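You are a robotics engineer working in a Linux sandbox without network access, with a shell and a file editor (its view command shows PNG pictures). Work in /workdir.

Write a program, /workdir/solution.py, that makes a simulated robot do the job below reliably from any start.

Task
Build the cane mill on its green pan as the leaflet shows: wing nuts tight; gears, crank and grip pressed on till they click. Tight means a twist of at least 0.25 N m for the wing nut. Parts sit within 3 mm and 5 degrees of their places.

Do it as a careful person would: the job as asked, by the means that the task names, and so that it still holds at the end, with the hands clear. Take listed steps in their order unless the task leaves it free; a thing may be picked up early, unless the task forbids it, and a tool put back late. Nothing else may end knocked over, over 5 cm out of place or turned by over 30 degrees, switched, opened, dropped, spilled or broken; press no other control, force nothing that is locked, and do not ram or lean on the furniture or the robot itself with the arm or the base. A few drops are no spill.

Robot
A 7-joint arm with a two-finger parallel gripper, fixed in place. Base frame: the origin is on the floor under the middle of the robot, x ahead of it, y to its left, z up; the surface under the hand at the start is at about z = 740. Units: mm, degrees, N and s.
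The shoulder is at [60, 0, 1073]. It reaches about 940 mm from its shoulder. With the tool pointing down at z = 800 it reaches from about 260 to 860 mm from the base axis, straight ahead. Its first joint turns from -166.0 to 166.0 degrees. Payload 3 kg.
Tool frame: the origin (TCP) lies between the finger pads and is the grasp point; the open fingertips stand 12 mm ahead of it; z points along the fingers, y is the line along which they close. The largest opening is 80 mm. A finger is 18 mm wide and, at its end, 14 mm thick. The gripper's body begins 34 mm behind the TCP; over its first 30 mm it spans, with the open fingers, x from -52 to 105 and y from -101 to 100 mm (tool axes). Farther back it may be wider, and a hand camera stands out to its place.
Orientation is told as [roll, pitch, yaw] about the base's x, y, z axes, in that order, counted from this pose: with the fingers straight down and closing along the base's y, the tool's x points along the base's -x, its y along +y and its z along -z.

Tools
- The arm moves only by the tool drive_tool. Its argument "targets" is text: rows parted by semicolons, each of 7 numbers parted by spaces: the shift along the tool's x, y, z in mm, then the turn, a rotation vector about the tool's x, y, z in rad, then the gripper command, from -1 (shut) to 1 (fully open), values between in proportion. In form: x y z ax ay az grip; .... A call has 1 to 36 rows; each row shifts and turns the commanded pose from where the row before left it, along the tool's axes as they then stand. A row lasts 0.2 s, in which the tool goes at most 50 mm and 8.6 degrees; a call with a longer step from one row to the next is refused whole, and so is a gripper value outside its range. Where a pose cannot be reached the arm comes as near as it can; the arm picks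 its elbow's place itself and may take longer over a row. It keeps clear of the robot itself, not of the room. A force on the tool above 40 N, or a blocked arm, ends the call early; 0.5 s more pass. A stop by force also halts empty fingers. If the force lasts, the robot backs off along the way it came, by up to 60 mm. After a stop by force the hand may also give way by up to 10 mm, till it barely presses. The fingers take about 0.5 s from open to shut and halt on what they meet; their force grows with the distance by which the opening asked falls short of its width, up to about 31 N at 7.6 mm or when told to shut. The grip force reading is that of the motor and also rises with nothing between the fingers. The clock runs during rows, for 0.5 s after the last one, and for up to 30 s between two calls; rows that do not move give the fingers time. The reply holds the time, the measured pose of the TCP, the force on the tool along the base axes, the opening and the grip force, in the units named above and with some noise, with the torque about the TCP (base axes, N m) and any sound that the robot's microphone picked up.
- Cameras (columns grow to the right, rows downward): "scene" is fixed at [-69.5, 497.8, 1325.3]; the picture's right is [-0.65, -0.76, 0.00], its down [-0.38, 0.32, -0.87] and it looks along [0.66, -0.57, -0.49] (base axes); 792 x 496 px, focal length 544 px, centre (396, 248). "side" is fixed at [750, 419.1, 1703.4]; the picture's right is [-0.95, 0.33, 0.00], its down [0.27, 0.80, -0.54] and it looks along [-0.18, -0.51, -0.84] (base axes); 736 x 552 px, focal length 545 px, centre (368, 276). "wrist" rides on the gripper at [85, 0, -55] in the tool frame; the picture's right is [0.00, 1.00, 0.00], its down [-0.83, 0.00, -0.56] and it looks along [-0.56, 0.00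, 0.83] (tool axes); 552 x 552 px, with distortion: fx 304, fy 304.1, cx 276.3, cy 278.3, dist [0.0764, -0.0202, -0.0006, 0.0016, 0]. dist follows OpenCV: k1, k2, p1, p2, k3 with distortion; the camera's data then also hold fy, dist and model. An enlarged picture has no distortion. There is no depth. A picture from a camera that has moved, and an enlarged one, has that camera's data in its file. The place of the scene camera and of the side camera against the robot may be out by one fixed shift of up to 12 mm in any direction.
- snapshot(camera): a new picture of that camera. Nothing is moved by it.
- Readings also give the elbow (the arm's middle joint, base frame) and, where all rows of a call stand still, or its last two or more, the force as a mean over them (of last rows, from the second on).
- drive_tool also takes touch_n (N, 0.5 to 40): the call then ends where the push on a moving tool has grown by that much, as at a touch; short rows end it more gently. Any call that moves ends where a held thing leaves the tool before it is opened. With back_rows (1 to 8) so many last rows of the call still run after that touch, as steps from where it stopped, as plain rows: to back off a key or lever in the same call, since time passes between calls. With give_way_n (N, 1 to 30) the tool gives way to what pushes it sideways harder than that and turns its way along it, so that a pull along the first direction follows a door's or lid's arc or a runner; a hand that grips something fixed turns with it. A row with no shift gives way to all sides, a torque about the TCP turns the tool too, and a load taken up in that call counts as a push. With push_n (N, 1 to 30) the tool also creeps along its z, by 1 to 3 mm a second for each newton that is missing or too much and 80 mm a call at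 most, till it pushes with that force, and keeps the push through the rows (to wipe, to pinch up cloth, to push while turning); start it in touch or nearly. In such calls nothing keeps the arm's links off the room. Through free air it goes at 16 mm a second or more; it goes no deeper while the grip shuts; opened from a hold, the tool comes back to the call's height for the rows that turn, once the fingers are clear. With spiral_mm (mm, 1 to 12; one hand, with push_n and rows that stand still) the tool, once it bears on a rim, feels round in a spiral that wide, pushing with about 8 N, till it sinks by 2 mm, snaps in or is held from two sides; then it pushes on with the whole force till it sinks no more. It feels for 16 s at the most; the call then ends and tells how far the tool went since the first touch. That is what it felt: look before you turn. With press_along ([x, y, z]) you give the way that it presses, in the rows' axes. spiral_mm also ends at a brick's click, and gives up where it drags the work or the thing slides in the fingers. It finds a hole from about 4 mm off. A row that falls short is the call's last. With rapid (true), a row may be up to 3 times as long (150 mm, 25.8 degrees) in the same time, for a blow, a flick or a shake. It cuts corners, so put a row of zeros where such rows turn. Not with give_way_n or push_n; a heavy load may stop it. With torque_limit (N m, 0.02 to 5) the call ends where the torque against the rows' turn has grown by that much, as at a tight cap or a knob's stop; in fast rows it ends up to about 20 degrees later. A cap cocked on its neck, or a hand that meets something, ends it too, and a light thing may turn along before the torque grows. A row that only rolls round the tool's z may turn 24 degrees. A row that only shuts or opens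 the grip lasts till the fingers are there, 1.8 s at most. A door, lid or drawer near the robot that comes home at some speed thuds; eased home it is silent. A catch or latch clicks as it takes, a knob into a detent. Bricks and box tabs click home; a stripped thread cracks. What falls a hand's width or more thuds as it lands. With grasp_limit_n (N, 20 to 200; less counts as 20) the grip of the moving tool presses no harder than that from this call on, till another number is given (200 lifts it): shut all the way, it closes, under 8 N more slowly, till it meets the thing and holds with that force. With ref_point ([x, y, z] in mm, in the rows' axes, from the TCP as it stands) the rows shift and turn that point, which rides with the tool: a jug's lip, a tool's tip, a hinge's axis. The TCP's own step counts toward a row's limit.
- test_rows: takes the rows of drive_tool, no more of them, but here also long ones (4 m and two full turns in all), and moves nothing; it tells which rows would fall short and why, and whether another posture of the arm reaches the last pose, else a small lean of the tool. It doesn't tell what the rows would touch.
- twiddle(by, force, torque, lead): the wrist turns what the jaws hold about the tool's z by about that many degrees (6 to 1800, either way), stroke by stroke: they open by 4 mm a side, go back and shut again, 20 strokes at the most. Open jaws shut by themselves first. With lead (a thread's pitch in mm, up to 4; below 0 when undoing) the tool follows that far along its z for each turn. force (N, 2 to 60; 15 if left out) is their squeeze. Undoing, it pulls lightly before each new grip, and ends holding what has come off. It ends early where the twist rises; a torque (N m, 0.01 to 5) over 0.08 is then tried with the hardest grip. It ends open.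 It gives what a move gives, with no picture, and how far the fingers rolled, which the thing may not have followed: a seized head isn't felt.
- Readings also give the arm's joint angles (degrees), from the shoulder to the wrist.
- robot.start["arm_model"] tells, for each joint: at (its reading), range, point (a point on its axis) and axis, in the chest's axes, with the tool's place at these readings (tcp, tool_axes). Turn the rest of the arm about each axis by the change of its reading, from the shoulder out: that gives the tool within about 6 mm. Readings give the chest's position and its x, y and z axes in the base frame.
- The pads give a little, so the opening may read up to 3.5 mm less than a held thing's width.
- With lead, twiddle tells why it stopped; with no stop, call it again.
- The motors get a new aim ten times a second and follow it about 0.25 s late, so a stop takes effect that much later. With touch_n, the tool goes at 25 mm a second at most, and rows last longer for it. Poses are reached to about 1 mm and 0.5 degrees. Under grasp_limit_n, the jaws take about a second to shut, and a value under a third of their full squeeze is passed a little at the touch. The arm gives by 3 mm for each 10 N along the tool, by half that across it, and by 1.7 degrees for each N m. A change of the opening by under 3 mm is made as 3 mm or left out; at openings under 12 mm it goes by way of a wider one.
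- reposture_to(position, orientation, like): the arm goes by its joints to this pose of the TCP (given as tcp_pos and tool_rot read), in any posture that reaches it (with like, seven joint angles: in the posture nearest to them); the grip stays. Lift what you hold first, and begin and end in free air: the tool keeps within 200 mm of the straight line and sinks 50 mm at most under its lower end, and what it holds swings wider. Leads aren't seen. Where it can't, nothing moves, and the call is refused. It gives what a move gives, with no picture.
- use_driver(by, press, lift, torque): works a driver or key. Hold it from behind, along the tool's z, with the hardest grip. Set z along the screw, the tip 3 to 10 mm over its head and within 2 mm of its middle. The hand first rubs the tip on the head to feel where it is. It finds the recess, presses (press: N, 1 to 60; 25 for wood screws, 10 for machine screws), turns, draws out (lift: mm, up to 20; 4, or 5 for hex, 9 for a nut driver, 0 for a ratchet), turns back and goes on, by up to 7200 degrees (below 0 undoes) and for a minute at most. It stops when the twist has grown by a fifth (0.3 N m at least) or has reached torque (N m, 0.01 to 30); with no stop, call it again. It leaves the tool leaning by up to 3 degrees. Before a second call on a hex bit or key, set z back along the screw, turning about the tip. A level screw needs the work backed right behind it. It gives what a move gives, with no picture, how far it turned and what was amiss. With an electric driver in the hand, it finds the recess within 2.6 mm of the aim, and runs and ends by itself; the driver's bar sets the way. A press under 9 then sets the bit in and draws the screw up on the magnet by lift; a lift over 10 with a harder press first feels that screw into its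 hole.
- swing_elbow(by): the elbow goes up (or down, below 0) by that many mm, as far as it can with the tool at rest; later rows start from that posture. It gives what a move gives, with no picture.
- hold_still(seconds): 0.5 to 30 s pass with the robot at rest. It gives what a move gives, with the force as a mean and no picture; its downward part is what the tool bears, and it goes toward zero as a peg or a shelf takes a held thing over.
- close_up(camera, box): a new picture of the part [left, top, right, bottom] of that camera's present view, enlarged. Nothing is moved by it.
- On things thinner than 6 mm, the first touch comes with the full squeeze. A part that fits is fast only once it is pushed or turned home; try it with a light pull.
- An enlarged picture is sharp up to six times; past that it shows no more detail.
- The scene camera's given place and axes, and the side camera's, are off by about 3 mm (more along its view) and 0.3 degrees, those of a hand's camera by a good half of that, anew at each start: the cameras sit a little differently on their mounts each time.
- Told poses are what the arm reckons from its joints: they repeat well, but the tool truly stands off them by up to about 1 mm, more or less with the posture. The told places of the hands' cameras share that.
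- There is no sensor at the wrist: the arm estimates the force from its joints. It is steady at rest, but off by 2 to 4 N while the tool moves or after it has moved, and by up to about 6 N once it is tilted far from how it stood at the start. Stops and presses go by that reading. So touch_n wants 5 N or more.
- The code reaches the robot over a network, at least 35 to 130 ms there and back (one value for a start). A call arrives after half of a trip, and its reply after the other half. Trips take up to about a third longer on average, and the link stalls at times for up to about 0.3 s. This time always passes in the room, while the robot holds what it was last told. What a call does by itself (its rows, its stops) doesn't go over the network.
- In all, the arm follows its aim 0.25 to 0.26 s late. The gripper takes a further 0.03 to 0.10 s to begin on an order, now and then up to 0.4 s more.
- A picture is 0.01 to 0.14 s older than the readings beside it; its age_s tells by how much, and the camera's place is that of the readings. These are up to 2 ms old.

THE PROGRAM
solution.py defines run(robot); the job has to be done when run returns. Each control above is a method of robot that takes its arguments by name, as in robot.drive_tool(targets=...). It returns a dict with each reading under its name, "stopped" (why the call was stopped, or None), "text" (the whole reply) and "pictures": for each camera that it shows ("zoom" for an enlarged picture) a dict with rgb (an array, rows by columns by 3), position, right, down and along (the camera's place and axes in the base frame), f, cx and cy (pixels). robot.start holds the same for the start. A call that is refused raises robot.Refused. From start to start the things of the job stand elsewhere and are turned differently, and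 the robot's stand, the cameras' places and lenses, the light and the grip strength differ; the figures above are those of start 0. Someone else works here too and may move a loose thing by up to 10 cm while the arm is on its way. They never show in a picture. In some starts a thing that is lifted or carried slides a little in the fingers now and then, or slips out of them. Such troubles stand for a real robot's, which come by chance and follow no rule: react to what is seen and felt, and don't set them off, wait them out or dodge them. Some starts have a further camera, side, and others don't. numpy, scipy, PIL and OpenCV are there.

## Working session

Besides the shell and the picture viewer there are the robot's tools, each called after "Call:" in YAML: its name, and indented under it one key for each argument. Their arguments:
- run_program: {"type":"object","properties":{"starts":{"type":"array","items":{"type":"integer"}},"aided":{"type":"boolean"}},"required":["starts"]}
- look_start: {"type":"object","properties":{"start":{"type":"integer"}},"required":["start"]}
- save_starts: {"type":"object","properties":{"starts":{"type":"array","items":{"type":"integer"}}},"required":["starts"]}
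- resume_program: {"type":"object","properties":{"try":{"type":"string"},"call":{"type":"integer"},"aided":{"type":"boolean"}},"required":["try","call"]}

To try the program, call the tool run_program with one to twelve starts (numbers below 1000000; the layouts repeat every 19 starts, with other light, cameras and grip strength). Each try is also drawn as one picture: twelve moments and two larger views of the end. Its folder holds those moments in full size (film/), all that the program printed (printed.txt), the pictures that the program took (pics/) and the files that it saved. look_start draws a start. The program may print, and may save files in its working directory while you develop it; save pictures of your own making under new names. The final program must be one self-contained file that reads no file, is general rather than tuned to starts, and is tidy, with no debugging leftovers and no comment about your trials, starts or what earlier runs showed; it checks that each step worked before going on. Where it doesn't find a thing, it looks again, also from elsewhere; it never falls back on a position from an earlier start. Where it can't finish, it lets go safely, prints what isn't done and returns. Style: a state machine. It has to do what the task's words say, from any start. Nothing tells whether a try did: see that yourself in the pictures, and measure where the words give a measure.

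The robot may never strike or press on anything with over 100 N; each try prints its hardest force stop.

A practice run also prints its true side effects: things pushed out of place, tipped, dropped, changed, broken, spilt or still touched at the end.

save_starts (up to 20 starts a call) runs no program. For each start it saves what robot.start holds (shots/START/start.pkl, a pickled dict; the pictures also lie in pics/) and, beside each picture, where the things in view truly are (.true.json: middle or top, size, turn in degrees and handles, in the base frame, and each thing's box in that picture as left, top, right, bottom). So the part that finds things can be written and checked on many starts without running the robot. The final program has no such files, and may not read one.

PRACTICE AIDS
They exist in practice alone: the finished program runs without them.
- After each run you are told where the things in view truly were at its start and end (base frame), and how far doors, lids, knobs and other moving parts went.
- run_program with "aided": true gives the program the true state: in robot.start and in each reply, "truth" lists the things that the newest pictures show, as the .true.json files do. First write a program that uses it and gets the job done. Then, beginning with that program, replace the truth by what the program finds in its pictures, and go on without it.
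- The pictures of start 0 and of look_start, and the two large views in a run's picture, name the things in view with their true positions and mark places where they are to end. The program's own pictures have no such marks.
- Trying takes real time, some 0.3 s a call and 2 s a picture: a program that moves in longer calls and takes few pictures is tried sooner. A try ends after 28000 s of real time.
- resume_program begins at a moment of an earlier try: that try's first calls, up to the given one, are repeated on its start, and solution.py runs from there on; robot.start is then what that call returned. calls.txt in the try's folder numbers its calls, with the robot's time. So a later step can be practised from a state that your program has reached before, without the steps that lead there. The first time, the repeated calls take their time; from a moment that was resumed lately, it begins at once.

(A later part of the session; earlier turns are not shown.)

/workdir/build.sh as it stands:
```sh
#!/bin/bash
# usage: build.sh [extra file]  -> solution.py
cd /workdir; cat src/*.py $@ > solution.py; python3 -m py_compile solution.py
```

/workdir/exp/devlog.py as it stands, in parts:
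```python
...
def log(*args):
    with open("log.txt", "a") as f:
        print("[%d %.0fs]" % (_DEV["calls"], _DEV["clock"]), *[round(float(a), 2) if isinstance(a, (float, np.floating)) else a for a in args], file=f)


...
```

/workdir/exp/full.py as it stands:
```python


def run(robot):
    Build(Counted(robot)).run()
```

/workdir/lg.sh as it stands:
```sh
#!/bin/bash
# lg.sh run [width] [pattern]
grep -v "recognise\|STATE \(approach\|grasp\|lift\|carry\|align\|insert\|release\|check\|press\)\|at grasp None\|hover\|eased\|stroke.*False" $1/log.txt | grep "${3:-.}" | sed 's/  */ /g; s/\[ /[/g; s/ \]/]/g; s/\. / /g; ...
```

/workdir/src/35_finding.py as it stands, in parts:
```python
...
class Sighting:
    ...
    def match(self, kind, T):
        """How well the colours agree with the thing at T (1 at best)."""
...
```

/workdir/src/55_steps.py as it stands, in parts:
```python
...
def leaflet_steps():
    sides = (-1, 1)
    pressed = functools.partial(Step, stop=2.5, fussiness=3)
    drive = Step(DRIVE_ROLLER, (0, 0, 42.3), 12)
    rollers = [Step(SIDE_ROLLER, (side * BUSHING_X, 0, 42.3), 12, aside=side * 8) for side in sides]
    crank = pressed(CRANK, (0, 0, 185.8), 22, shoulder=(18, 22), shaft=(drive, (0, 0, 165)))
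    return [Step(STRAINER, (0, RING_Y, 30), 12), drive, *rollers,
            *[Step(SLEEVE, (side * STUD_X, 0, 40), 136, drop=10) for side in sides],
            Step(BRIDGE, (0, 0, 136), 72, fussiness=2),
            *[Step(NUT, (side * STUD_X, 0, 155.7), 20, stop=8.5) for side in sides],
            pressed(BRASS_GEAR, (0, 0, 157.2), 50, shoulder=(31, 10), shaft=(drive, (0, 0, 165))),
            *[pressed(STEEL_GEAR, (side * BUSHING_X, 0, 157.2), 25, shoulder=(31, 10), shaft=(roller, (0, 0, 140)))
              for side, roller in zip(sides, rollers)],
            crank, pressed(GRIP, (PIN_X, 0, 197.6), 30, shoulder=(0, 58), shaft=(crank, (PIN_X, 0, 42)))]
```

```bash
cd /workdir; sed -i 's/42\.3), 12/42.5), 12/g' src/55_steps.py; grep -n "42\.[35]" src/55_steps.py; cat > /tmp/sc.py <<'EOF'
import sys,re,glob,collections,numpy as np
S=collections.defaultdict(list); Hh=collections.defaultdict(list)
for run in sys.argv[1:]:
    cur=''
    for l in open(run+'/log.txt'):
        m=re.match(r'\[(\d+) \d+s\] STATE (\w+) (.*)',l)
        if m: st,cur=m[2],m[3].strip()
        m=re.match(r'\[(\d+) \d+s\]\s+confirm ([a-z ]+) ([\d.]+)',l)
        if m: S[m[2],'mill' if st in('check','locate_seat','thread','review') else 'loose'].append((float(m[3]),run[5:],m[1]))
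        m=re.match(r'\[(\d+) \d+s\]\s+held ([\d.]+)',l)
        if m: S[cur,'held'].append((float(m[2]),run[5:],m[1]))
for k in sorted(S):
    v=sorted(S[k]); a=np.array([x[0] for x in v]); print(k,len(v),'mean %.2f p10 %.2f'%(a.mean(),np.percentile(a,10)),v[:3])
EOF
python3 /tmp/sc.py runs/02[5-7]_start*
```

```text
27:    drive = Step(DRIVE_ROLLER, (0, 0, 42.5), 12)
28:    rollers = [Step(SIDE_ROLLER, (side * BUSHING_X, 0, 42.5), 12, aside=side * 8) for side in sides]
('brass gear', 'held') 40 mean 0.89 p10 0.87 [(0.86, '025_start6', '510'), (0.86, '027_start16', '514'), (0.87, '025_start6', '515')]
('brass gear', 'loose') 24 mean 0.85 p10 0.82 [(0.81, '025_start7', '473'), (0.81, '026_start8', '470'), (0.82, '025_start3', '487')]
('brass gear', 'mill') 36 mean 0.81 p10 0.76 [(0.75, '026_start4', '569'), (0.75, '026_start4', '604'), (0.76, '027_start13', '535')]
('bridge', 'held') 45 mean 0.82 p10 0.79 [(0.74, '026_start4', '294'), (0.75, '026_start4', '303'), (0.77, '026_start4', '308')]
('bridge', 'loose') 30 mean 0.85 p10 0.82 [(0.81, '025_start4', '263'), (0.81, '027_start13', '255'), (0.82, '025_start7', '225')]
('bridge', 'mill') 13 mean 0.84 p10 0.81 [(0.78, '027_start15', '238'), (0.81, '025_start4', '293'), (0.83, '026_start12', '388')]
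('crank', 'held') 55 mean 0.89 p10 0.81 [(0.76, '027_start16', '632'), (0.77, '027_start16', '628'), (0.78, '027_start18', '684')]
('crank', 'loose') 72 mean 0.67 p10 0.33 [(0.05, '027_start16', '639'), (0.08, '027_start16', '641'), (0.11, '026_start9', '606')]
('crank', 'mill') 24 mean 0.86 p10 0.80 [(0.79, '026_start4', '669'), (0.8, '025_start6', '646'), (0.8, '027_start13', '645')]
('drive roller', 'held') 40 mean 0.73 p10 0.70 [(0.69, '025_start3', '107'), (0.7, '026_start4', '142'), (0.7, '026_start9', '89')]
('drive roller', 'loose') 28 mean 0.78 p10 0.72 [(0.71, '025_start4', '112'), (0.72, '026_start12', '181'), (0.72, '026_start4', '124')]
('drive roller', 'mill') 39 mean 0.78 p10 0.70 [(0.64, '025_start7', '573'), (0.69, '025_start4', '150'), (0.69, '026_start4', '145')]
('grip', 'held') 51 mean 0.88 p10 0.83 [(0.76, '027_start17', '695'), (0.79, '027_start17', '689'), (0.81, '026_start8', '670')]
('grip', 'loose') 40 mean 0.91 p10 0.89 [(0.84, '027_start17', '701'), (0.85, '026_start12', '897'), (0.85, '026_start8', '681')]
('grip', 'mill') 12 mean 0.91 p10 0.90 [(0.88, '026_start8', '724'), (0.9, '027_start15', '631'), (0.91, '025_start6', '674')]
('side roller', 'held') 88 mean 0.76 p10 0.71 [(0.69, '025_start4', '195'), (0.69, '025_start7', '127'), (0.69, '026_start8', '122')]
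('side roller', 'loose') 62 mean 0.76 p10 0.58 [(0.49, '027_start13', '95'), (0.54, '027_start13', '107'), (0.54, '027_start18', '187')]
('side roller', 'mill') 54 mean 0.81 p10 0.73 [(0.7, '027_start13', '167'), (0.72, '027_start17', '198'), (0.73, '025_start4', '174')]
('sleeve', 'held') 79 mean 0.91 p10 0.83 [(0.79, '027_start13', '249'), (0.82, '026_start4', '251'), (0.82, '026_start8', '208')]
('sleeve', 'loose') 56 mean 0.89 p10 0.87 [(0.37, '025_start3', '178'), (0.41, '025_start4', '234'), (0.64, '025_start3', '180')]
('sleeve', 'mill') 28 mean 0.89 p10 0.83 [(0.77, '027_start13', '252'), (0.8, '026_start4', '281'), (0.82, '025_start6', '237')]
('steel gear', 'held') 75 mean 0.88 p10 0.87 [(0.86, '026_start4', '623'), (0.86, '026_start8', '516'), (0.86, '027_start13', '588')]
('steel gear', 'loose') 68 mean 0.73 p10 0.24 [(0.0, '026_start12', '663'), (0.0, '026_start12', '665'), (0.02, '025_start3', '566')]
('steel gear', 'mill') 24 mean 0.85 p10 0.83 [(0.8, '027_start13', '569'), (0.81, '027_start13', '603'), (0.83, '026_start4', '602')]
('strainer', 'held') 39 mean 0.87 p10 0.80 [(0.72, '026_start9', '70'), (0.72, '027_start15', '74'), (0.79, '026_start9', '62')]
('strainer', 'loose') 30 mean 0.79 p10 0.75 [(0.0, '027_start18', '75'), (0.0, '027_start18', '79'), (0.0, '027_start18', '81')]
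('strainer', 'mill') 16 mean 0.89 p10 0.79 [(0.62, '026_start4', '220'), (0.67, '027_start13', '67'), (0.9, '027_start15', '80')]
('wing nut', 'held') 90 mean 0.83 p10 0.80 [(0.51, '025_start4', '310'), (0.56, '025_start4', '354'), (0.62, '025_start4', '364')]
('wing nut', 'loose') 59 mean 0.81 p10 0.75 [(0.4, '027_start13', '387'), (0.7, '027_start13', '397'), (0.72, '025_start4', '344')]
('wing nut', 'mill') 75 mean 0.86 p10 0.82 [(0.8, '026_start12', '498'), (0.81, '026_start9', '299'), (0.82, '025_start4', '555')]
```

```bash
cd /workdir; ./build.sh exp/devlog.py exp/full.py; cat /tmp/odd.sh
```

```text
#!/bin/bash
for r in "$@"; do echo "== $r  pops: $(grep -c 'heard.*pop' $r/replies.txt) snaps: $(grep -c 'heard.*snap' $r/replies.txt) thuds: $(grep -c 'heard.*thud' $r/replies.txt) tight: $(grep -c 'stroke.*True' $r/log.txt)"
/workdir/lg.sh $r 170 "LOST\|REFUSED\|FAULT\|no clear\|free_part\|spiral\|search\|tamp\|missing \[.[a-z]\|rescue\|left\|set_down\|doubt\|check False\|carried False\|dragged\|puzzled\|scrutin\|stray\|held 0.[0-5]\|confirm.*[a-z] 0.[0-4]\|at grasp stop\|calibrated\|give_up" | sed "s/; the commanded pose is now the measured one//; s/stopped in row [0-9]*: the held thing left the tool/slip/; s/: the force on the tool changed.*//" | grep -v "carried False.*slip" | tr "\n" "|" | sed 's/|/ | /g' | cut -c1-${W:-2500}; echo
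grep -B0 -A1 "^== " $r/replies.txt | grep -B1 "above 40\|blocked\|force on the tool" | grep -v "^--" | cut -c1-200 | head -8
done
```

Call:
run_program:
  starts: [20,19,21,22]
  aided: true

```text
start 20: the program ran to its end; ended at 972 s after 687 calls; force stops 1, the hardest at 40 N; side effects: none; picture: runs/028_start20/film.png
truly, at the start (base frame, mm): side roller middle [573.0, 569.0, 810.0], turned -25.0 degrees; side roller middle [734.0, 490.0, 810.0], turned -81.0 degrees; drive roller middle [353.0, 356.0, 822.0], turned 14.0 degrees; spacer sleeve middle [528.0, 474.0, 796.0], turned -89.0 degrees; spacer sleeve middle [529.0, 394.0, 796.0], turned -89.0 degrees; mill bridge middle [715.0, -315.0, 750.0], turned -88.0 degrees; juice strainer middle [402.0, 171.0, 756.0], turned 153.0 degrees; wing nut middle [740.0, 354.0, 751.0], turned -128.0 degrees; wing nut middle [696.0, 11.0, 751.0], turned 135.0 degrees; brass gear middle [526.0, -302.0, 754.0], turned -124.0 degrees; steel gear middle [350.0, -222.0, 752.0], turned -138.0 degrees; steel gear middle [626.0, -467.0, 752.0], turned -117.0 degrees; mill crank middle [341.0, -75.0, 752.0], turned 57.0 degrees; crank grip middle [718.0, -88.0, 754.0], turned 96.0 degrees
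truly, at the end (base frame, mm): side roller middle [582.0, 106.0, 852.0], turned 148.0 degrees; side roller middle [582.0, -6.0, 852.0], turned 15.0 degrees; drive roller middle [582.0, 49.0, 865.0], turned 60.0 degrees; spacer sleeve middle [581.0, -75.0, 828.0], turned -80.0 degrees; spacer sleeve middle [581.0, 175.0, 828.0], turned 79.0 degrees; mill bridge middle [583.0, 50.0, 886.0], turned -90.0 degrees; juice strainer middle [511.0, 51.0, 786.0], turned 106.0 degrees; wing nut middle [582.0, -75.0, 907.0], turned -57.0 degrees; wing nut middle [582.0, 175.0, 907.0], turned 77.0 degrees; brass gear middle [583.0, 49.0, 911.0], turned 40.0 degrees; steel gear middle [583.0, 106.0, 910.0], turned 8.0 degrees; steel gear middle [583.0, -6.0, 910.0], turned 8.0 degrees; mill crank middle [583.0, -5.0, 946.0], turned -90.0 degrees; crank grip middle [583.0, -62.0, 966.0], turned -16.0 degrees
Done.

start 19: the program ran to its end; ended at 1047 s after 726 calls; force stops 0; side effects: none; picture: runs/028_start19/film.png
truly, at the start (base frame, mm): side roller middle [791.0, 204.0, 810.0], turned -142.0 degrees; side roller middle [760.0, -29.0, 810.0], turned -33.0 degrees; drive roller middle [717.0, 63.0, 822.0], turned 119.0 degrees; spacer sleeve middle [606.0, 293.0, 796.0], turned -78.0 degrees; spacer sleeve middle [622.0, 215.0, 796.0], turned -78.0 degrees; mill bridge middle [701.0, -474.0, 750.0], turned -97.0 degrees; juice strainer middle [443.0, 120.0, 756.0], turned -113.0 degrees; wing nut middle [404.0, 269.0, 751.0], turned -48.0 degrees; wing nut middle [464.0, -109.0, 751.0], turned -134.0 degrees; brass gear middle [420.0, -386.0, 754.0], turned -168.0 degrees; steel gear middle [412.0, -490.0, 752.0], turned 95.0 degrees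; steel gear middle [558.0, -641.0, 752.0], turned -70.0 degrees; mill crank middle [480.0, -239.0, 752.0], turned 108.0 degrees; crank grip middle [596.0, -458.0, 754.0], turned -101.0 degrees
truly, at the end (base frame, mm): side roller middle [632.0, -157.0, 852.0], turned 101.0 degrees; side roller middle [632.0, -44.0, 852.0], turned 105.0 degrees; drive roller middle [632.0, -101.0, 865.0], turned 99.0 degrees; spacer sleeve middle [632.0, -225.0, 828.0], turned -153.0 degrees; spacer sleeve middle [632.0, 25.0, 828.0], turned 50.0 degrees; mill bridge middle [633.0, -100.0, 886.0], turned 90.0 degrees; juice strainer middle [561.0, -100.0, 786.0], turned -137.0 degrees; wing nut middle [632.0, -225.0, 907.0], turned -72.0 degrees; wing nut middle [632.0, 25.0, 907.0], turned -95.0 degrees; brass gear middle [633.0, -101.0, 911.0], turned 75.0 degrees; steel gear middle [632.0, -43.0, 910.0], turned 72.0 degrees; steel gear middle [632.0, -156.0, 910.0], turned 106.0 degrees; mill crank middle [632.0, -155.0, 946.0], turned -90.0 degrees; crank grip middle [632.0, -212.0, 966.0], turned -90.0 degrees
Done.

start 21: the program ran to its end; ended at 1103 s after 719 calls; force stops 0; side effects: none; picture: runs/028_start21/film.png
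truly, at the start (base frame, mm): side roller middle [575.0, 561.0, 810.0], turned -66.0 degrees; side roller middle [757.0, 240.0, 767.0], turned -93.0 degrees; drive roller middle [796.0, 302.0, 822.0], turned 164.0 degrees; spacer sleeve middle [562.0, 425.0, 796.0], turned -90.0 degrees; spacer sleeve middle [562.0, 345.0, 796.0], turned -90.0 degrees; mill bridge middle [651.0, -478.0, 750.0], turned 62.0 degrees; juice strainer middle [448.0, 428.0, 756.0], turned 46.0 degrees; wing nut middle [691.0, 129.0, 751.0], turned 3.0 degrees; wing nut middle [730.0, 78.0, 751.0], turned -133.0 degrees; brass gear middle [447.0, -222.0, 754.0], turned 90.0 degrees; steel gear middle [356.0, -414.0, 752.0], turned 147.0 degrees; steel gear middle [386.0, -35.0, 752.0], turned -129.0 degrees; mill crank middle [707.0, -61.0, 752.0], turned 69.0 degrees; crank grip middle [636.0, -192.0, 754.0], turned -106.0 degrees; peg board middle [562.0, 385.0, 754.0], turned -90.0 degrees
truly, at the end (base frame, mm): side roller middle [582.0, -56.0, 852.0], turned 31.0 degrees; side roller middle [582.0, 56.0, 852.0], turned 127.0 degrees; drive roller middle [582.0, 0.0, 865.0], turned -34.0 degrees; spacer sleeve middle [583.0, -125.0, 828.0], turned -171.0 degrees; spacer sleeve middle [582.0, 125.0, 828.0], turned -5.0 degrees; mill bridge middle [582.0, 0.0, 886.0], turned -90.0 degrees; juice strainer middle [511.0, 0.0, 786.0], turned 11.0 degrees; wing nut middle [582.0, 125.0, 907.0], turned -23.0 degrees; wing nut middle [582.0, -125.0, 907.0], turned -131.0 degrees; brass gear middle [582.0, -1.0, 911.0], turned 177.0 degrees; steel gear middle [582.0, 56.0, 910.0], turned -59.0 degrees; steel gear middle [582.0, -56.0, 910.0], turned 170.0 degrees; mill crank middle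 [583.0, -55.0, 947.0], turned -90.0 degrees; crank grip middle [583.0, -111.0, 967.0], turned 10.0 degrees
Done.

start 22: the program ran to its end; ended at 1070 s after 726 calls; force stops 0; side effects: none; picture: runs/028_start22/film.png
truly, at the start (base frame, mm): side roller middle [536.0, 558.0, 810.0], turned 119.0 degrees; side roller middle [822.0, 397.0, 810.0], turned 133.0 degrees; drive roller middle [785.0, 93.0, 822.0], turned -59.0 degrees; spacer sleeve middle [617.0, 460.0, 796.0], turned -100.0 degrees; spacer sleeve middle [602.0, 382.0, 796.0], turned -100.0 degrees; mill bridge middle [701.0, -282.0, 750.0], turned -94.0 degrees; juice strainer middle [470.0, 258.0, 756.0], turned -143.0 degrees; wing nut middle [400.0, 201.0, 751.0], turned -141.0 degrees; wing nut middle [528.0, 419.0, 751.0], turned 108.0 degrees; brass gear middle [469.0, -416.0, 754.0], turned 171.0 degrees; steel gear middle [502.0, -137.0, 752.0], turned -14.0 degrees; steel gear middle [463.0, 6.0, 752.0], turned 18.0 degrees; mill crank middle [812.0, -310.0, 752.0], turned 72.0 degrees; crank grip middle [393.0, -286.0, 754.0], turned -81.0 degrees
truly, at the end (base frame, mm): side roller middle [632.0, 156.0, 852.0], turned 116.0 degrees; side roller middle [632.0, 44.0, 852.0], turned -95.0 degrees; drive roller middle [632.0, 99.0, 865.0], turned 118.0 degrees; spacer sleeve middle [632.0, -25.0, 828.0], turned -80.0 degrees; spacer sleeve middle [632.0, 225.0, 828.0], turned 161.0 degrees; mill bridge middle [632.0, 100.0, 886.0], turned 90.0 degrees; juice strainer middle [561.0, 100.0, 786.0], turned 138.0 degrees; wing nut middle [632.0, 225.0, 907.0], turned -17.0 degrees; wing nut middle [632.0, -25.0, 907.0], turned -110.0 degrees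; brass gear middle [632.0, 98.0, 911.0], turned -93.0 degrees; steel gear middle [632.0, 43.0, 910.0], turned -88.0 degrees; steel gear middle [633.0, 157.0, 910.0], turned 75.0 degrees; mill crank middle [632.0, 45.0, 947.0], turned -91.0 degrees; crank grip middle [631.0, -12.0, 966.0], turned -39.0 degrees
Done.
```

```bash
cd /workdir; W=1200 /tmp/odd.sh runs/028_start*; ls start0/pics; ls runs/028_start20 | head -20
```

```text
== runs/028_start19  pops: 0 snaps: 5 thuds: 0 tight: 2
[51] doubt 2 [611.4 183.6 755] | [55] doubt 1 [601.9 -434 755] | [58] left crank [482.9 -246.1 752.5] | [60] doubt 1 [708.6 -389.6 755] | [69] puzzled bridge 0.44 [699.9 -444.5 754.7] 178.91 3 [703.5 -437.3 740.3] | [69] doubt 1 [691.3 -504.2 755] | [87] calibrated [2.3 -1.7 -0.7 0.2 2.2 0.6] [631.9 -102 740.7] | [87] search strainer | [173] LOST slip 0.0 [803 204.9 1007.9] | [175] search side roller | [193] set_down side roller | [442] held 0.52 [-0.3 0 0.3] [-0.1 -1.8 0.9] | [574] LOST slip 0.0 [410.1 -491.9 777.7] | [576] search steel gear | [658] set_down crank | 

== runs/028_start20  pops: 0 snaps: 5 thuds: 1 tight: 2
[51] calibrated [-1.8 -0.3 -0.3 0.1 -1.1 -0.1] [582.3 50.7 740.1] | [65] confirm strainer 0.0 0.0 [0 0 0] 0.0 | [67] confirm strainer 0.0 0.0 [0 0 0] 0.0 | [67] search strainer | [79] scrutinised strainer 0.85 0.85 (np.float64(0.030160599565399366), 9.697941155013929) | [532] LOST slip 10.6 [389.6 -156.8 817.3] | [534] search steel gear | [552] LOST slip 0.0 [387.4 178.8 947.1] | [554] search steel gear | 

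== runs/028_start21  pops: 0 snaps: 5 thuds: 1 tight: 2
[44] doubt 5 [453.1 432.6 755] | [48] doubt 1 [685.7 -401.6 755] | [65] calibrated [0.4 -0.9 0 -1.4 2 -0.8] [581.9 0.1 740] | [139] set_down side roller | [611] LOST slip 0.0 [386.2 -345.9 983.3] | [613] search crank | [630] LOST slip 0.0 [402.9 -498.5 830.9] | [632] search crank | [684] set_down grip | 

== runs/028_start22  pops: 0 snaps: 5 thuds: 0 tight: 2
[51] doubt 2 [614.5 365.3 755] | [55] doubt 2 [705 -226 755] | [58] doubt 2 [699.8 -282.6 755] | [60] doubt 2 [699.4 -338.2 755] | [62] doubt 2 [794.3 108.2 755] | [76] calibrated [-2 -1.7 1.5 0.6 0.2 -0.4] [632.3 100.2 740.5] | [201] LOST slip 0.0 [543.1 330 834] | [203] search sleeve | [313] free_part wing nut | [320] free_part wing nut | [321] spiral stopped in row 8: it sank and bears again, or is held from two sides | [601] LOST slip 0.0 [532.2 -137.8 932] | [603] search steel gear | [656] set_down crank | [659] LOST None 0.0 [580.6 -391.6 763.2] | [661] search crank | 

000_scene.json
000_scene.png
000_side.json
000_side.png
000_wrist.json
000_wrist.png
calls.txt
film
film.png
log.txt
pics
printed.txt
replies.txt
solution.py
states
truth.pkl
```

View /workdir/runs/028_start20/film.png

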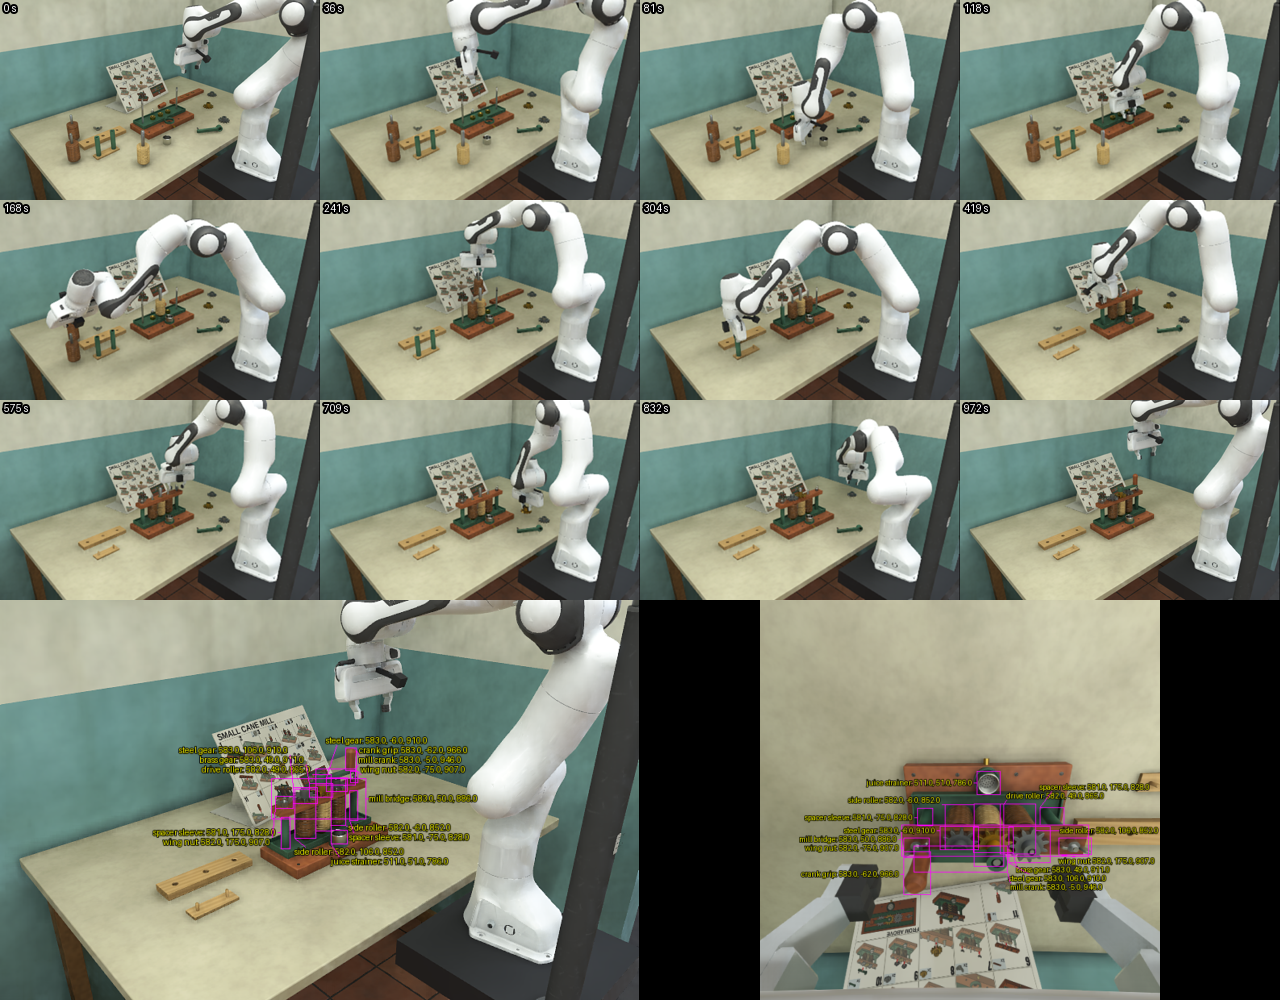

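Call:
run_program:
  starts: [23,25,26,27,28,29,30,31]
  aided: true

```text
start 23: the program ran to its end; ended at 985 s after 664 calls; force stops 0; side effects: none; picture: runs/029_start23/film.png
truly, at the start (base frame, mm): side roller middle [556.0, 314.0, 810.0], turned 91.0 degrees; side roller middle [444.0, 128.0, 810.0], turned 146.0 degrees; drive roller middle [758.0, 226.0, 822.0], turned -47.0 degrees; spacer sleeve middle [610.0, 527.0, 796.0], turned -91.0 degrees; spacer sleeve middle [609.0, 447.0, 796.0], turned -91.0 degrees; mill bridge middle [685.0, -242.0, 750.0], turned -85.0 degrees; juice strainer middle [409.0, 295.0, 756.0], turned 20.0 degrees; wing nut middle [563.0, 627.0, 751.0], turned 146.0 degrees; wing nut middle [726.0, 122.0, 751.0], turned 166.0 degrees; brass gear middle [594.0, -321.0, 754.0], turned 174.0 degrees; steel gear middle [777.0, 34.0, 752.0], turned 24.0 degrees; steel gear middle [482.0, -14.0, 752.0], turned -66.0 degrees; mill crank middle [582.0, -170.0, 761.0], turned -106.0 degrees; crank grip middle [470.0, -132.0, 754.0], turned 78.0 degrees; peg board middle [609.0, 487.0, 754.0], turned -91.0 degrees
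truly, at the end (base frame, mm): side roller middle [632.0, 44.0, 852.0], turned -70.0 degrees; side roller middle [632.0, 156.0, 852.0], turned 174.0 degrees; drive roller middle [632.0, 100.0, 865.0], turned 129.0 degrees; spacer sleeve middle [632.0, -25.0, 828.0], turned -101.0 degrees; spacer sleeve middle [632.0, 226.0, 828.0], turned 100.0 degrees; mill bridge middle [632.0, 100.0, 886.0], turned -90.0 degrees; juice strainer middle [562.0, 100.0, 786.0], turned 76.0 degrees; wing nut middle [632.0, -25.0, 907.0], turned -133.0 degrees; wing nut middle [632.0, 225.0, 907.0], turned -170.0 degrees; brass gear middle [633.0, 99.0, 911.0], turned -54.0 degrees; steel gear middle [633.0, 44.0, 910.0], turned 7.0 degrees; steel gear middle [633.0, 156.0, 910.0], turned -27.0 degrees; mill crank middle [633.0, 46.0, 947.0], turned -90.0 degrees; crank grip middle [633.0, -11.0, 967.0], turned -38.0 degrees
Done.

start 25: the program ran to its end; ended at 1012 s after 717 calls; force stops 0; side effects: none; picture: runs/029_start25/film.png
truly, at the start (base frame, mm): side roller middle [429.0, 312.0, 810.0], turned 85.0 degrees; side roller middle [757.0, 132.0, 810.0], turned -13.0 degrees; drive roller middle [756.0, 215.0, 822.0], turned 103.0 degrees; spacer sleeve middle [558.0, 394.0, 796.0], turned -107.0 degrees; spacer sleeve middle [534.0, 318.0, 796.0], turned -107.0 degrees; mill bridge middle [827.0, -321.0, 750.0], turned -74.0 degrees; juice strainer middle [698.0, 562.0, 756.0], turned -126.0 degrees; wing nut middle [436.0, 383.0, 751.0], turned -45.0 degrees; wing nut middle [599.0, 575.0, 751.0], turned 130.0 degrees; brass gear middle [622.0, -439.0, 754.0], turned 59.0 degrees; steel gear middle [380.0, -283.0, 752.0], turned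 142.0 degrees; steel gear middle [539.0, -258.0, 752.0], turned -148.0 degrees; mill crank middle [519.0, -128.0, 752.0], turned 116.0 degrees; crank grip middle [440.0, -180.0, 754.0], turned 13.0 degrees
truly, at the end (base frame, mm): side roller middle [632.0, 106.0, 852.0], turned -175.0 degrees; side roller middle [632.0, -6.0, 852.0], turned -63.0 degrees; drive roller middle [632.0, 50.0, 865.0], turned 68.0 degrees; spacer sleeve middle [632.0, -75.0, 828.0], turned 35.0 degrees; spacer sleeve middle [632.0, 175.0, 828.0], turned -155.0 degrees; mill bridge middle [633.0, 50.0, 886.0], turned -90.0 degrees; juice strainer middle [561.0, 50.0, 786.0], turned 30.0 degrees; wing nut middle [632.0, 175.0, 907.0], turned -154.0 degrees; wing nut middle [632.0, -75.0, 907.0], turned -156.0 degrees; brass gear middle [632.0, 49.0, 911.0], turned 172.0 degrees; steel gear middle [632.0, 107.0, 910.0], turned 73.0 degrees; steel gear middle [632.0, -6.0, 910.0], turned -156.0 degrees; mill crank middle [632.0, -5.0, 947.0], turned -91.0 degrees; crank grip middle [631.0, -61.0, 967.0], turned -58.0 degrees
Done.

start 26: the program ran to its end; ended at 945 s after 643 calls; force stops 0; side effects: none; picture: runs/029_start26/film.png
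truly, at the start (base frame, mm): side roller middle [479.0, 389.0, 810.0], turned -116.0 degrees; side roller middle [724.0, -4.0, 810.0], turned -9.0 degrees; drive roller middle [714.0, 124.0, 822.0], turned 14.0 degrees; spacer sleeve middle [572.0, 333.0, 796.0], turned -94.0 degrees; spacer sleeve middle [567.0, 253.0, 796.0], turned -94.0 degrees; mill bridge middle [697.0, -430.0, 750.0], turned 113.0 degrees; juice strainer middle [843.0, 339.0, 756.0], turned 124.0 degrees; wing nut middle [364.0, 95.0, 751.0], turned 173.0 degrees; wing nut middle [376.0, 37.0, 751.0], turned 72.0 degrees; brass gear middle [327.0, -312.0, 754.0], turned 151.0 degrees; steel gear middle [376.0, -66.0, 752.0], turned -40.0 degrees; steel gear middle [358.0, -196.0, 752.0], turned 22.0 degrees; mill crank middle [706.0, -177.0, 752.0], turned 39.0 degrees; crank grip middle [505.0, -474.0, 754.0], turned 5.0 degrees
truly, at the end (base frame, mm): side roller middle [582.0, 56.0, 852.0], turned -146.0 degrees; side roller middle [582.0, -56.0, 852.0], turned 118.0 degrees; drive roller middle [582.0, 0.0, 865.0], turned 73.0 degrees; spacer sleeve middle [582.0, -126.0, 828.0], turned -172.0 degrees; spacer sleeve middle [582.0, 125.0, 828.0], turned -161.0 degrees; mill bridge middle [582.0, 0.0, 886.0], turned 90.0 degrees; juice strainer middle [511.0, 0.0, 786.0], turned -46.0 degrees; wing nut middle [582.0, -125.0, 907.0], turned 137.0 degrees; wing nut middle [582.0, 125.0, 907.0], turned -30.0 degrees; brass gear middle [582.0, -1.0, 911.0], turned 138.0 degrees; steel gear middle [582.0, -57.0, 910.0], turned -86.0 degrees; steel gear middle [582.0, 57.0, 910.0], turned 108.0 degrees; mill crank middle [582.0, -55.0, 947.0], turned -91.0 degrees; crank grip middle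 [581.0, -111.0, 967.0], turned -7.0 degrees
Done.

start 27: the program ran to its end; ended at 985 s after 695 calls; force stops 0; side effects: none; picture: runs/029_start27/film.png
truly, at the start (base frame, mm): side roller middle [481.0, 407.0, 810.0], turned 62.0 degrees; side roller middle [802.0, 323.0, 810.0], turned -121.0 degrees; drive roller middle [703.0, 479.0, 822.0], turned -120.0 degrees; spacer sleeve middle [560.0, 425.0, 796.0], turned -90.0 degrees; spacer sleeve middle [561.0, 345.0, 796.0], turned -90.0 degrees; mill bridge middle [616.0, -359.0, 750.0], turned 102.0 degrees; juice strainer middle [718.0, 125.0, 756.0], turned 38.0 degrees; wing nut middle [481.0, 249.0, 751.0], turned -129.0 degrees; wing nut middle [332.0, 224.0, 751.0], turned -127.0 degrees; brass gear middle [339.0, -444.0, 754.0], turned -28.0 degrees; steel gear middle [444.0, -193.0, 752.0], turned -8.0 degrees; steel gear middle [484.0, -296.0, 752.0], turned -177.0 degrees; mill crank middle [349.0, -16.0, 752.0], turned 118.0 degrees; crank grip middle [719.0, -367.0, 754.0], turned -113.0 degrees
truly, at the end (base frame, mm): side roller middle [582.0, 56.0, 852.0], turned 74.0 degrees; side roller middle [582.0, -56.0, 852.0], turned 1.0 degrees; drive roller middle [582.0, 0.0, 865.0], turned 25.0 degrees; spacer sleeve middle [582.0, -125.0, 828.0], turned -108.0 degrees; spacer sleeve middle [583.0, 125.0, 828.0], turned -107.0 degrees; mill bridge middle [582.0, 1.0, 886.0], turned 90.0 degrees; juice strainer middle [511.0, 0.0, 786.0], turned 85.0 degrees; wing nut middle [582.0, 125.0, 907.0], turned -89.0 degrees; wing nut middle [582.0, -125.0, 907.0], turned 94.0 degrees; brass gear middle [582.0, 0.0, 911.0], turned -156.0 degrees; steel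 gear middle [582.0, 57.0, 910.0], turned 74.0 degrees; steel gear middle [582.0, -56.0, 910.0], turned -89.0 degrees; mill crank middle [582.0, -54.0, 947.0], turned -90.0 degrees; crank grip middle [583.0, -110.0, 967.0], turned -38.0 degrees
Done.

start 28: the program ran to its end; ended at 1050 s after 718 calls; force stops 0; side effects: none; picture: runs/029_start28/film.png
truly, at the start (base frame, mm): side roller middle [757.0, 461.0, 767.0], turned -83.0 degrees; side roller middle [727.0, 81.0, 810.0], turned -57.0 degrees; drive roller middle [766.0, 329.0, 822.0], turned -7.0 degrees; spacer sleeve middle [536.0, 394.0, 796.0], turned -98.0 degrees; spacer sleeve middle [525.0, 315.0, 796.0], turned -98.0 degrees; mill bridge middle [643.0, -384.0, 750.0], turned -88.0 degrees; juice strainer middle [327.0, 90.0, 756.0], turned 18.0 degrees; wing nut middle [357.0, 342.0, 751.0], turned -140.0 degrees; wing nut middle [436.0, 291.0, 751.0], turned -153.0 degrees; brass gear middle [426.0, -274.0, 754.0], turned 85.0 degrees; steel gear middle [696.0, -97.0, 752.0], turned 100.0 degrees; steel gear middle [400.0, -389.0, 752.0], turned 64.0 degrees; mill crank middle [286.0, -115.0, 752.0], turned -108.0 degrees; crank grip middle [761.0, -297.0, 754.0], turned -168.0 degrees
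truly, at the end (base frame, mm): side roller middle [582.0, -56.0, 852.0], turned 67.0 degrees; side roller middle [582.0, 56.0, 852.0], turned -83.0 degrees; drive roller middle [582.0, -1.0, 865.0], turned 138.0 degrees; spacer sleeve middle [582.0, -126.0, 828.0], turned -19.0 degrees; spacer sleeve middle [581.0, 124.0, 828.0], turned -124.0 degrees; mill bridge middle [582.0, 0.0, 886.0], turned -90.0 degrees; juice strainer middle [511.0, 0.0, 786.0], turned 7.0 degrees; wing nut middle [582.0, 125.0, 907.0], turned 146.0 degrees; wing nut middle [582.0, -125.0, 907.0], turned -57.0 degrees; brass gear middle [583.0, -1.0, 911.0], turned -24.0 degrees; steel gear middle [582.0, -56.0, 910.0], turned -123.0 degrees; steel gear middle [582.0, 56.0, 910.0], turned 174.0 degrees; mill crank middle [582.0, -55.0, 947.0], turned -90.0 degrees; crank grip middle [582.0, -112.0, 966.0], turned 14.0 degrees
Done.

start 29: the program ran to its end; ended at 1213 s after 806 calls; force stops 0; side effects: none; picture: runs/029_start29/film.png
truly, at the start (base frame, mm): side roller middle [817.0, 267.0, 810.0], turned 162.0 degrees; side roller middle [847.0, 404.0, 767.0], turned 92.0 degrees; drive roller middle [800.0, 13.0, 822.0], turned -107.0 degrees; spacer sleeve middle [541.0, 414.0, 796.0], turned -67.0 degrees; spacer sleeve middle [572.0, 340.0, 796.0], turned -67.0 degrees; mill bridge middle [754.0, -339.0, 750.0], turned -87.0 degrees; juice strainer middle [780.0, 181.0, 756.0], turned -86.0 degrees; wing nut middle [656.0, 264.0, 751.0], turned 4.0 degrees; wing nut middle [805.0, 103.0, 751.0], turned 52.0 degrees; brass gear middle [483.0, -288.0, 754.0], turned -105.0 degrees; steel gear middle [596.0, -412.0, 752.0], turned -94.0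 degrees; steel gear middle [872.0, -339.0, 752.0], turned 77.0 degrees; mill crank middle [464.0, 10.0, 752.0], turned -165.0 degrees; crank grip middle [833.0, -121.0, 754.0], turned -43.0 degrees; peg board middle [556.0, 377.0, 754.0], turned -67.0 degrees
truly, at the end (base frame, mm): side roller middle [682.0, 56.0, 852.0], turned 93.0 degrees; side roller middle [682.0, -56.0, 852.0], turned 168.0 degrees; drive roller middle [682.0, -1.0, 865.0], turned -53.0 degrees; spacer sleeve middle [682.0, -125.0, 828.0], turned -153.0 degrees; spacer sleeve middle [682.0, 125.0, 828.0], turned -108.0 degrees; mill bridge middle [682.0, 0.0, 886.0], turned 90.0 degrees; juice strainer middle [611.0, 0.0, 786.0], turned -31.0 degrees; wing nut middle [682.0, 125.0, 907.0], turned -141.0 degrees; wing nut middle [682.0, -125.0, 907.0], turned 60.0 degrees; brass gear middle [682.0, -2.0, 911.0], turned -121.0 degrees; steel gear middle [682.0, 57.0, 910.0], turned 73.0 degrees; steel gear middle [683.0, -57.0, 910.0], turned -58.0 degrees; mill crank middle [682.0, -55.0, 946.0], turned -90.0 degrees; crank grip middle [683.0, -112.0, 966.0], turned -112.0 degrees
Done.

start 30: the simulator could not run this start; take another

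start 31: the program ran to its end; ended at 1194 s after 837 calls; force stops 0; side effects: none; picture: runs/029_start31/film.png
truly, at the start (base frame, mm): side roller middle [889.0, 325.0, 810.0], turned -139.0 degrees; side roller middle [574.0, 154.0, 768.0], turned -63.0 degrees; drive roller middle [777.0, -96.0, 822.0], turned 48.0 degrees; spacer sleeve middle [520.0, 259.0, 796.0], turned -66.0 degrees; spacer sleeve middle [548.0, 206.0, 800.0], turned -79.0 degrees; mill bridge middle [489.0, -424.0, 750.0], turned -99.0 degrees; juice strainer middle [772.0, 65.0, 756.0], turned -36.0 degrees; wing nut middle [632.0, 260.0, 751.0], turned 99.0 degrees; wing nut middle [499.0, 388.0, 751.0], turned 175.0 degrees; brass gear middle [753.0, -536.0, 754.0], turned -29.0 degrees; steel gear middle [687.0, -373.0, 752.0], turned 174.0 degrees; steel gear middle [393.0, -100.0, 752.0], turned 176.0 degrees; mill crank middle [741.0, -268.0, 752.0], turned 25.0 degrees; crank grip middle [627.0, -547.0, 754.0], turned 151.0 degrees
truly, at the end (base frame, mm): side roller middle [632.0, -106.0, 852.0], turned -9.0 degrees; side roller middle [633.0, 6.0, 852.0], turned -146.0 degrees; drive roller middle [633.0, -51.0, 865.0], turned -12.0 degrees; spacer sleeve middle [633.0, 75.0, 828.0], turned 147.0 degrees; spacer sleeve middle [632.0, -175.0, 828.0], turned -63.0 degrees; mill bridge middle [633.0, -50.0, 886.0], turned -90.0 degrees; juice strainer middle [561.0, -50.0, 786.0], turned -38.0 degrees; wing nut middle [632.0, -175.0, 907.0], turned 135.0 degrees; wing nut middle [632.0, 75.0, 907.0], turned 145.0 degrees; brass gear middle [632.0, -51.0, 911.0], turned 171.0 degrees; steel gear middle [632.0, -106.0, 910.0], turned 138.0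 degrees; steel gear middle [632.0, 6.0, 910.0], turned 140.0 degrees; mill crank middle [632.0, -105.0, 946.0], turned -91.0 degrees; crank grip middle [632.0, -162.0, 966.0], turned -96.0 degrees
Done.
```

```bash
cd /workdir; W=1000 /tmp/odd.sh runs/029_start* | sed 's/\[[0-9]*\] doubt [^|]*| //g; s/\[[0-9]*\] calibrated [^|]*| //g'
```

```text
== runs/029_start23  pops: 0 snaps: 5 thuds: 0 tight: 2
[279] held 0.47 [-0.7 -0.3 0.2] [0.1 0.6 -2.6] | [367] confirm wing nut 0.0 0.0 [0 0 0] 0.0 | [370] confirm wing nut 0.0 0.0 [0 0 0] 0.0 | [372] confirm wing nut 0.0 0.0 [0 0 0] 0.0 | [372] search wing nut | [384] scrutinised wing nut 0.81 0.81 (np.float64(0.15290336116750944), 0.3066526491050913) | 

== runs/029_start25  pops: 0 snaps: 5 thuds: 1 tight: 2
[75] scrutinised strainer 0.8 0.8 (np.float64(0.26841614800389607), 0.7840986908306627) | [213] confirm sleeve 0.47 0.0 [-0.5 -1.6 9.9] 1.64 | [221] scrutinised sleeve 0.32 0.53 (np.float64(12.618987908756845), 2.823804776690167) | [268] set_down bridge | [276] confirm bridge 0.17 -0.55 [0.9 -9.3 -0.1] 0.3 | [278] confirm bridge 0.2 -0.13 [1.2 -9.7 0.1] 0.03 | [278] search bridge | [650] set_down crank | 

== runs/029_start26  pops: 0 snaps: 5 thuds: 0 tight: 2
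[527] confirm steel gear 0.4 0.94 [0.4 -2.4 -0.1] 0.19 | [530] confirm steel gear 0.21 0.63 [1.3 -1 0] 9.58 | [530] search steel gear | [577] set_down crank | 

== runs/029_start27  pops: 0 snaps: 5 thuds: 0 tight: 2
[26] left wing nut [480 250.6 751.2] | [59] search strainer | [231] scrutinised bridge 0.74 0.74 (np.float64(0.038571602865059576), 0.10510878273153024) | [279] free_part wing nut | [286] free_part wing nut | [287] spiral stopped in row 8: it sank and bears again, or is held from two sides | [607] set_down crank | [660] set_down grip | 

== runs/029_start28  pops: 0 snaps: 5 thuds: 2 tight: 2
[141] set_down side roller | [202] confirm sleeve 0.39 0.0 [-6.4 -0.2 5.7] 1.58 | [282] free_part wing nut | [391] LOST slip 0.0 [481.6 -7.9 966.4] | [393] search wing nut | [622] set_down crank | [630] confirm crank 0.17 -0.14 [8.8 6.5 -0.2] 2.5 | [633] confirm crank 0.1 -0.49 [-2.6 -9.5 0] 6.46 | [633] search crank | [683] set_down grip | 

== runs/029_start29  pops: 0 snaps: 5 thuds: 0 tight: 2
[89] set_down grip | [111] LOST slip 0.0 [784.7 181.9 926.6] | [113] search strainer | [239] set_down side roller | [335] LOST slip 0.0 [754.7 -339.4 785.3] | [337] search bridge | [683] LOST slip 0.0 [581.9 -240.2 918.4] | [685] search steel gear | [739] set_down crank | 

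== runs/029_start31  pops: 0 snaps: 5 thuds: 0 tight: 2
[68] stray 3 [549.6 216.6 762.7] | [74] puzzled sleeve 0.82 [550.1 206.4 800] 27.74 3 [551.5 212.9 792.5] | [159] set_down side roller | [177] LOST slip 0.0 [395.1 130.5 850.7] | [179] search side roller | [197] LOST slip 0.0 [508.1 176.1 802.4] | [199] search side roller | [478] free_part wing nut | [485] free_part wing nut | [486] spiral stopped in row 8: it sank and bears again, or is held from two sides | [688] set_down crank | [703] LOST slip 0.0 [421 -380.3 788.7] | [705] search crank | [719] LOST slip 0.0 [422.3 -378.5 794.1] | [721] search crank | [729] confirm crank 0.44 0.4 [3.7 3.6 -0.4] 0.12 | [731] confirm crank 0.32 0.36 [-1.1 -1.6 -0.3] 0.28 | [731] search crank | [740] confirm crank 0.44 0.4 [3.2 3.7 -0.4] 0.05 | [742] confirm crank 0
```

```bash
cd /workdir; s(){ echo "== $1"; ./lg.sh runs/$1 190 | grep -v posture | awk -F'[][]' -v A=$2 -v B=$3 '$2>=A && $2<=B' | grep -v STATE | sed "s/; the commanded pose is now the measured one//"; }; s 029_start27 262 296; s 029_start28 268 292; s 029_start31 465 495;  s 028_start22 300 328
```

```text
== 029_start27
[264] confirm wing nut 0.86 0.69 [-0.2 -0.6 -0.2] 0.36
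[267] width 18.7 20.0 39.9 [0.3 0.2 0.5]
[269] held 0.84 [-0.3 1 0.3] [0 0 0.7]
[273] carried True True tilt [0.4] 18.7 None
[274] held 0.86 [0 0 0.2] [0 0.1 -0.1]
[279] held 0.85 [-0.1 0 0.2] [-0.1 0 -0.1]
[279] inserted stopped in row 5: 0.3 17.43 0.45 [-1.1 0.2 -0.1] [-0.1 0.1 0.1] []
[279] free_part wing nut
[281] held 0.86 [0.1 0.1 -0.1] [-0.1 0 0]
[286] held 0.85 [0 0 0.1] [-0.1 0 0]
[286] inserted stopped in row 5: 0.16 18.06 0.43 [-0.9 0.1 0.8] [-0.2 0 0.2] []
[286] free_part wing nut
[287] spiral stopped in row 8: it sank and bears again, or is held from two sides
[289] held 0.88 [-0.1 -0.1 0] [0.1 -0.2 1.7]
[289] inserted stopped in row 2: 1.0 8.73 0.47 [-0.7 -0.5 0.2] [0 -0.1 0.3] []
[292] confirm wing nut 0.87 0.0 [-0.6 -0.1 0.1] 1.06
[292] check True 0.76 8.57 0.59 False
[292] thread wing nut
[295] confirm wing nut 0.86 0.0 [0 -0.1 0] 0.23
== 029_start28
[270] width 19.0 20.0 28.9 [-0.6 -1.3 2.1]
[272] held 0.82 [-0.2 -0.9 0] [0 -0.3 0]
[276] carried True True tilt [0.3] 19.0 None
[277] held 0.87 [-0.3 0.2 0] [0 0.1 0.1]
[282] held 0.85 [0.4 -0.1 0.3] [0 3.9 0]
[282] inserted stopped in row 5: 0.25 17.74 4.2 [0.3 0 1.1] [0 0.2 0] []
[282] free_part wing nut
[284] held 0.86 [-0.1 0.1 -0.1] [0 0.2 0]
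[289] held 0.86 [-0.2 0.1 -0.2] [-0.1 0 0]
[289] inserted stopped in row 6: 1.36 8.29 0.31 [-0.9 -1.7 3] [0.2 0 0.1] []
[292] confirm wing nut 0.89 0.0 [-0.4 -0.7 -0.5] 0.16
[292] check True 0.79 7.96 0.12 False
[292] thread wing nut
== 029_start31
[465] width 19.0 20.0 31.9 [-0.4 -0.2 -0.2]
[467] held 0.85 [0.3 0.5 0] [-0.2 0 0.9]
[472] carried True True tilt [0.4] 19.0 None
[473] held 0.84 [-0.2 0.1 -0.1] [0 0.1 -1.1]
[478] held 0.86 [0.8 -0.1 0.5] [0 -7.3 -0.8]
[478] inserted stopped in row 5: 0.65 18.16 7.3 [-1.7 0.7 -1.3] [-0.2 0 0] []
[478] free_part wing nut
[480] held 0.87 [0 0 -0.2] [0 -0.4 0.1]
[485] held 0.84 [0.3 0.1 0.4] [0.1 -4.5 -1]
[485] inserted stopped in row 5: 0.77 17.59 4.81 [-1.6 0.6 -0.9] [-0.2 -0.1 0] []
[485] free_part wing nut
[486] spiral stopped in row 8: it sank and bears again, or is held from two sides
[488] held 0.81 [-0.8 -0.1 -0.2] [-0.2 3.4 0]
[488] inserted stopped in row 2: 1.44 8.37 0.4 [-1.4 0.5 -0.5] [0 -0.1 0.1] []
[491] confirm wing nut 0.88 0.0 [-0.7 0.6 -0.3] 0.63
[491] check True 0.97 8.22 0.08 False
[491] thread wing nut
[495] confirm wing nut 0.85 0.0 [1.4 -0.5 0.1] 0.48
== 028_start22
[301] width 18.9 20.0 36.8 [0.6 -0.1 2.4]
[303] held 0.83 [0.7 0.2 -0.2] [0.1 -0.2 1.1]
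[307] carried True True tilt [0.3] 18.9 None
[308] held 0.87 [-0.2 0.1 -0.1] [0.2 0.1 0.2]
[313] held 0.86 [0.6 0.2 0.2] [0.3 6.3 0.2]
[313] inserted stopped in row 5: 0.74 17.65 6.66 [1.3 -0.4 1.1] [0.1 0.2 0] []
[313] free_part wing nut
[315] held 0.86 [-0.1 0.1 0.1] [-0.2 0.5 -0.8]
[320] held 0.86 [-0.1 0.1 0] [-0.2 -0.1 -0.3]
[320] inserted stopped in row 5: 0.72 17.62 0.44 [1.8 -0.6 2.1] [0 0.1 0] []
[320] free_part wing nut
[321] spiral stopped in row 8: it sank and bears again, or is held from two sides
[323] held 0.86 [-0.1 0 -0.1] [0.1 0.5 -0.2]
[323] inserted stopped in row 2: 1.46 8.28 0.47 [3 -0.6 2.9] [0.1 0.2 0.1] []
[326] confirm wing nut 0.88 0.0 [-0.9 -0.6 -0.3] 0.78
[326] check True 1.12 8.22 0.16 False
[326] thread wing nut
```

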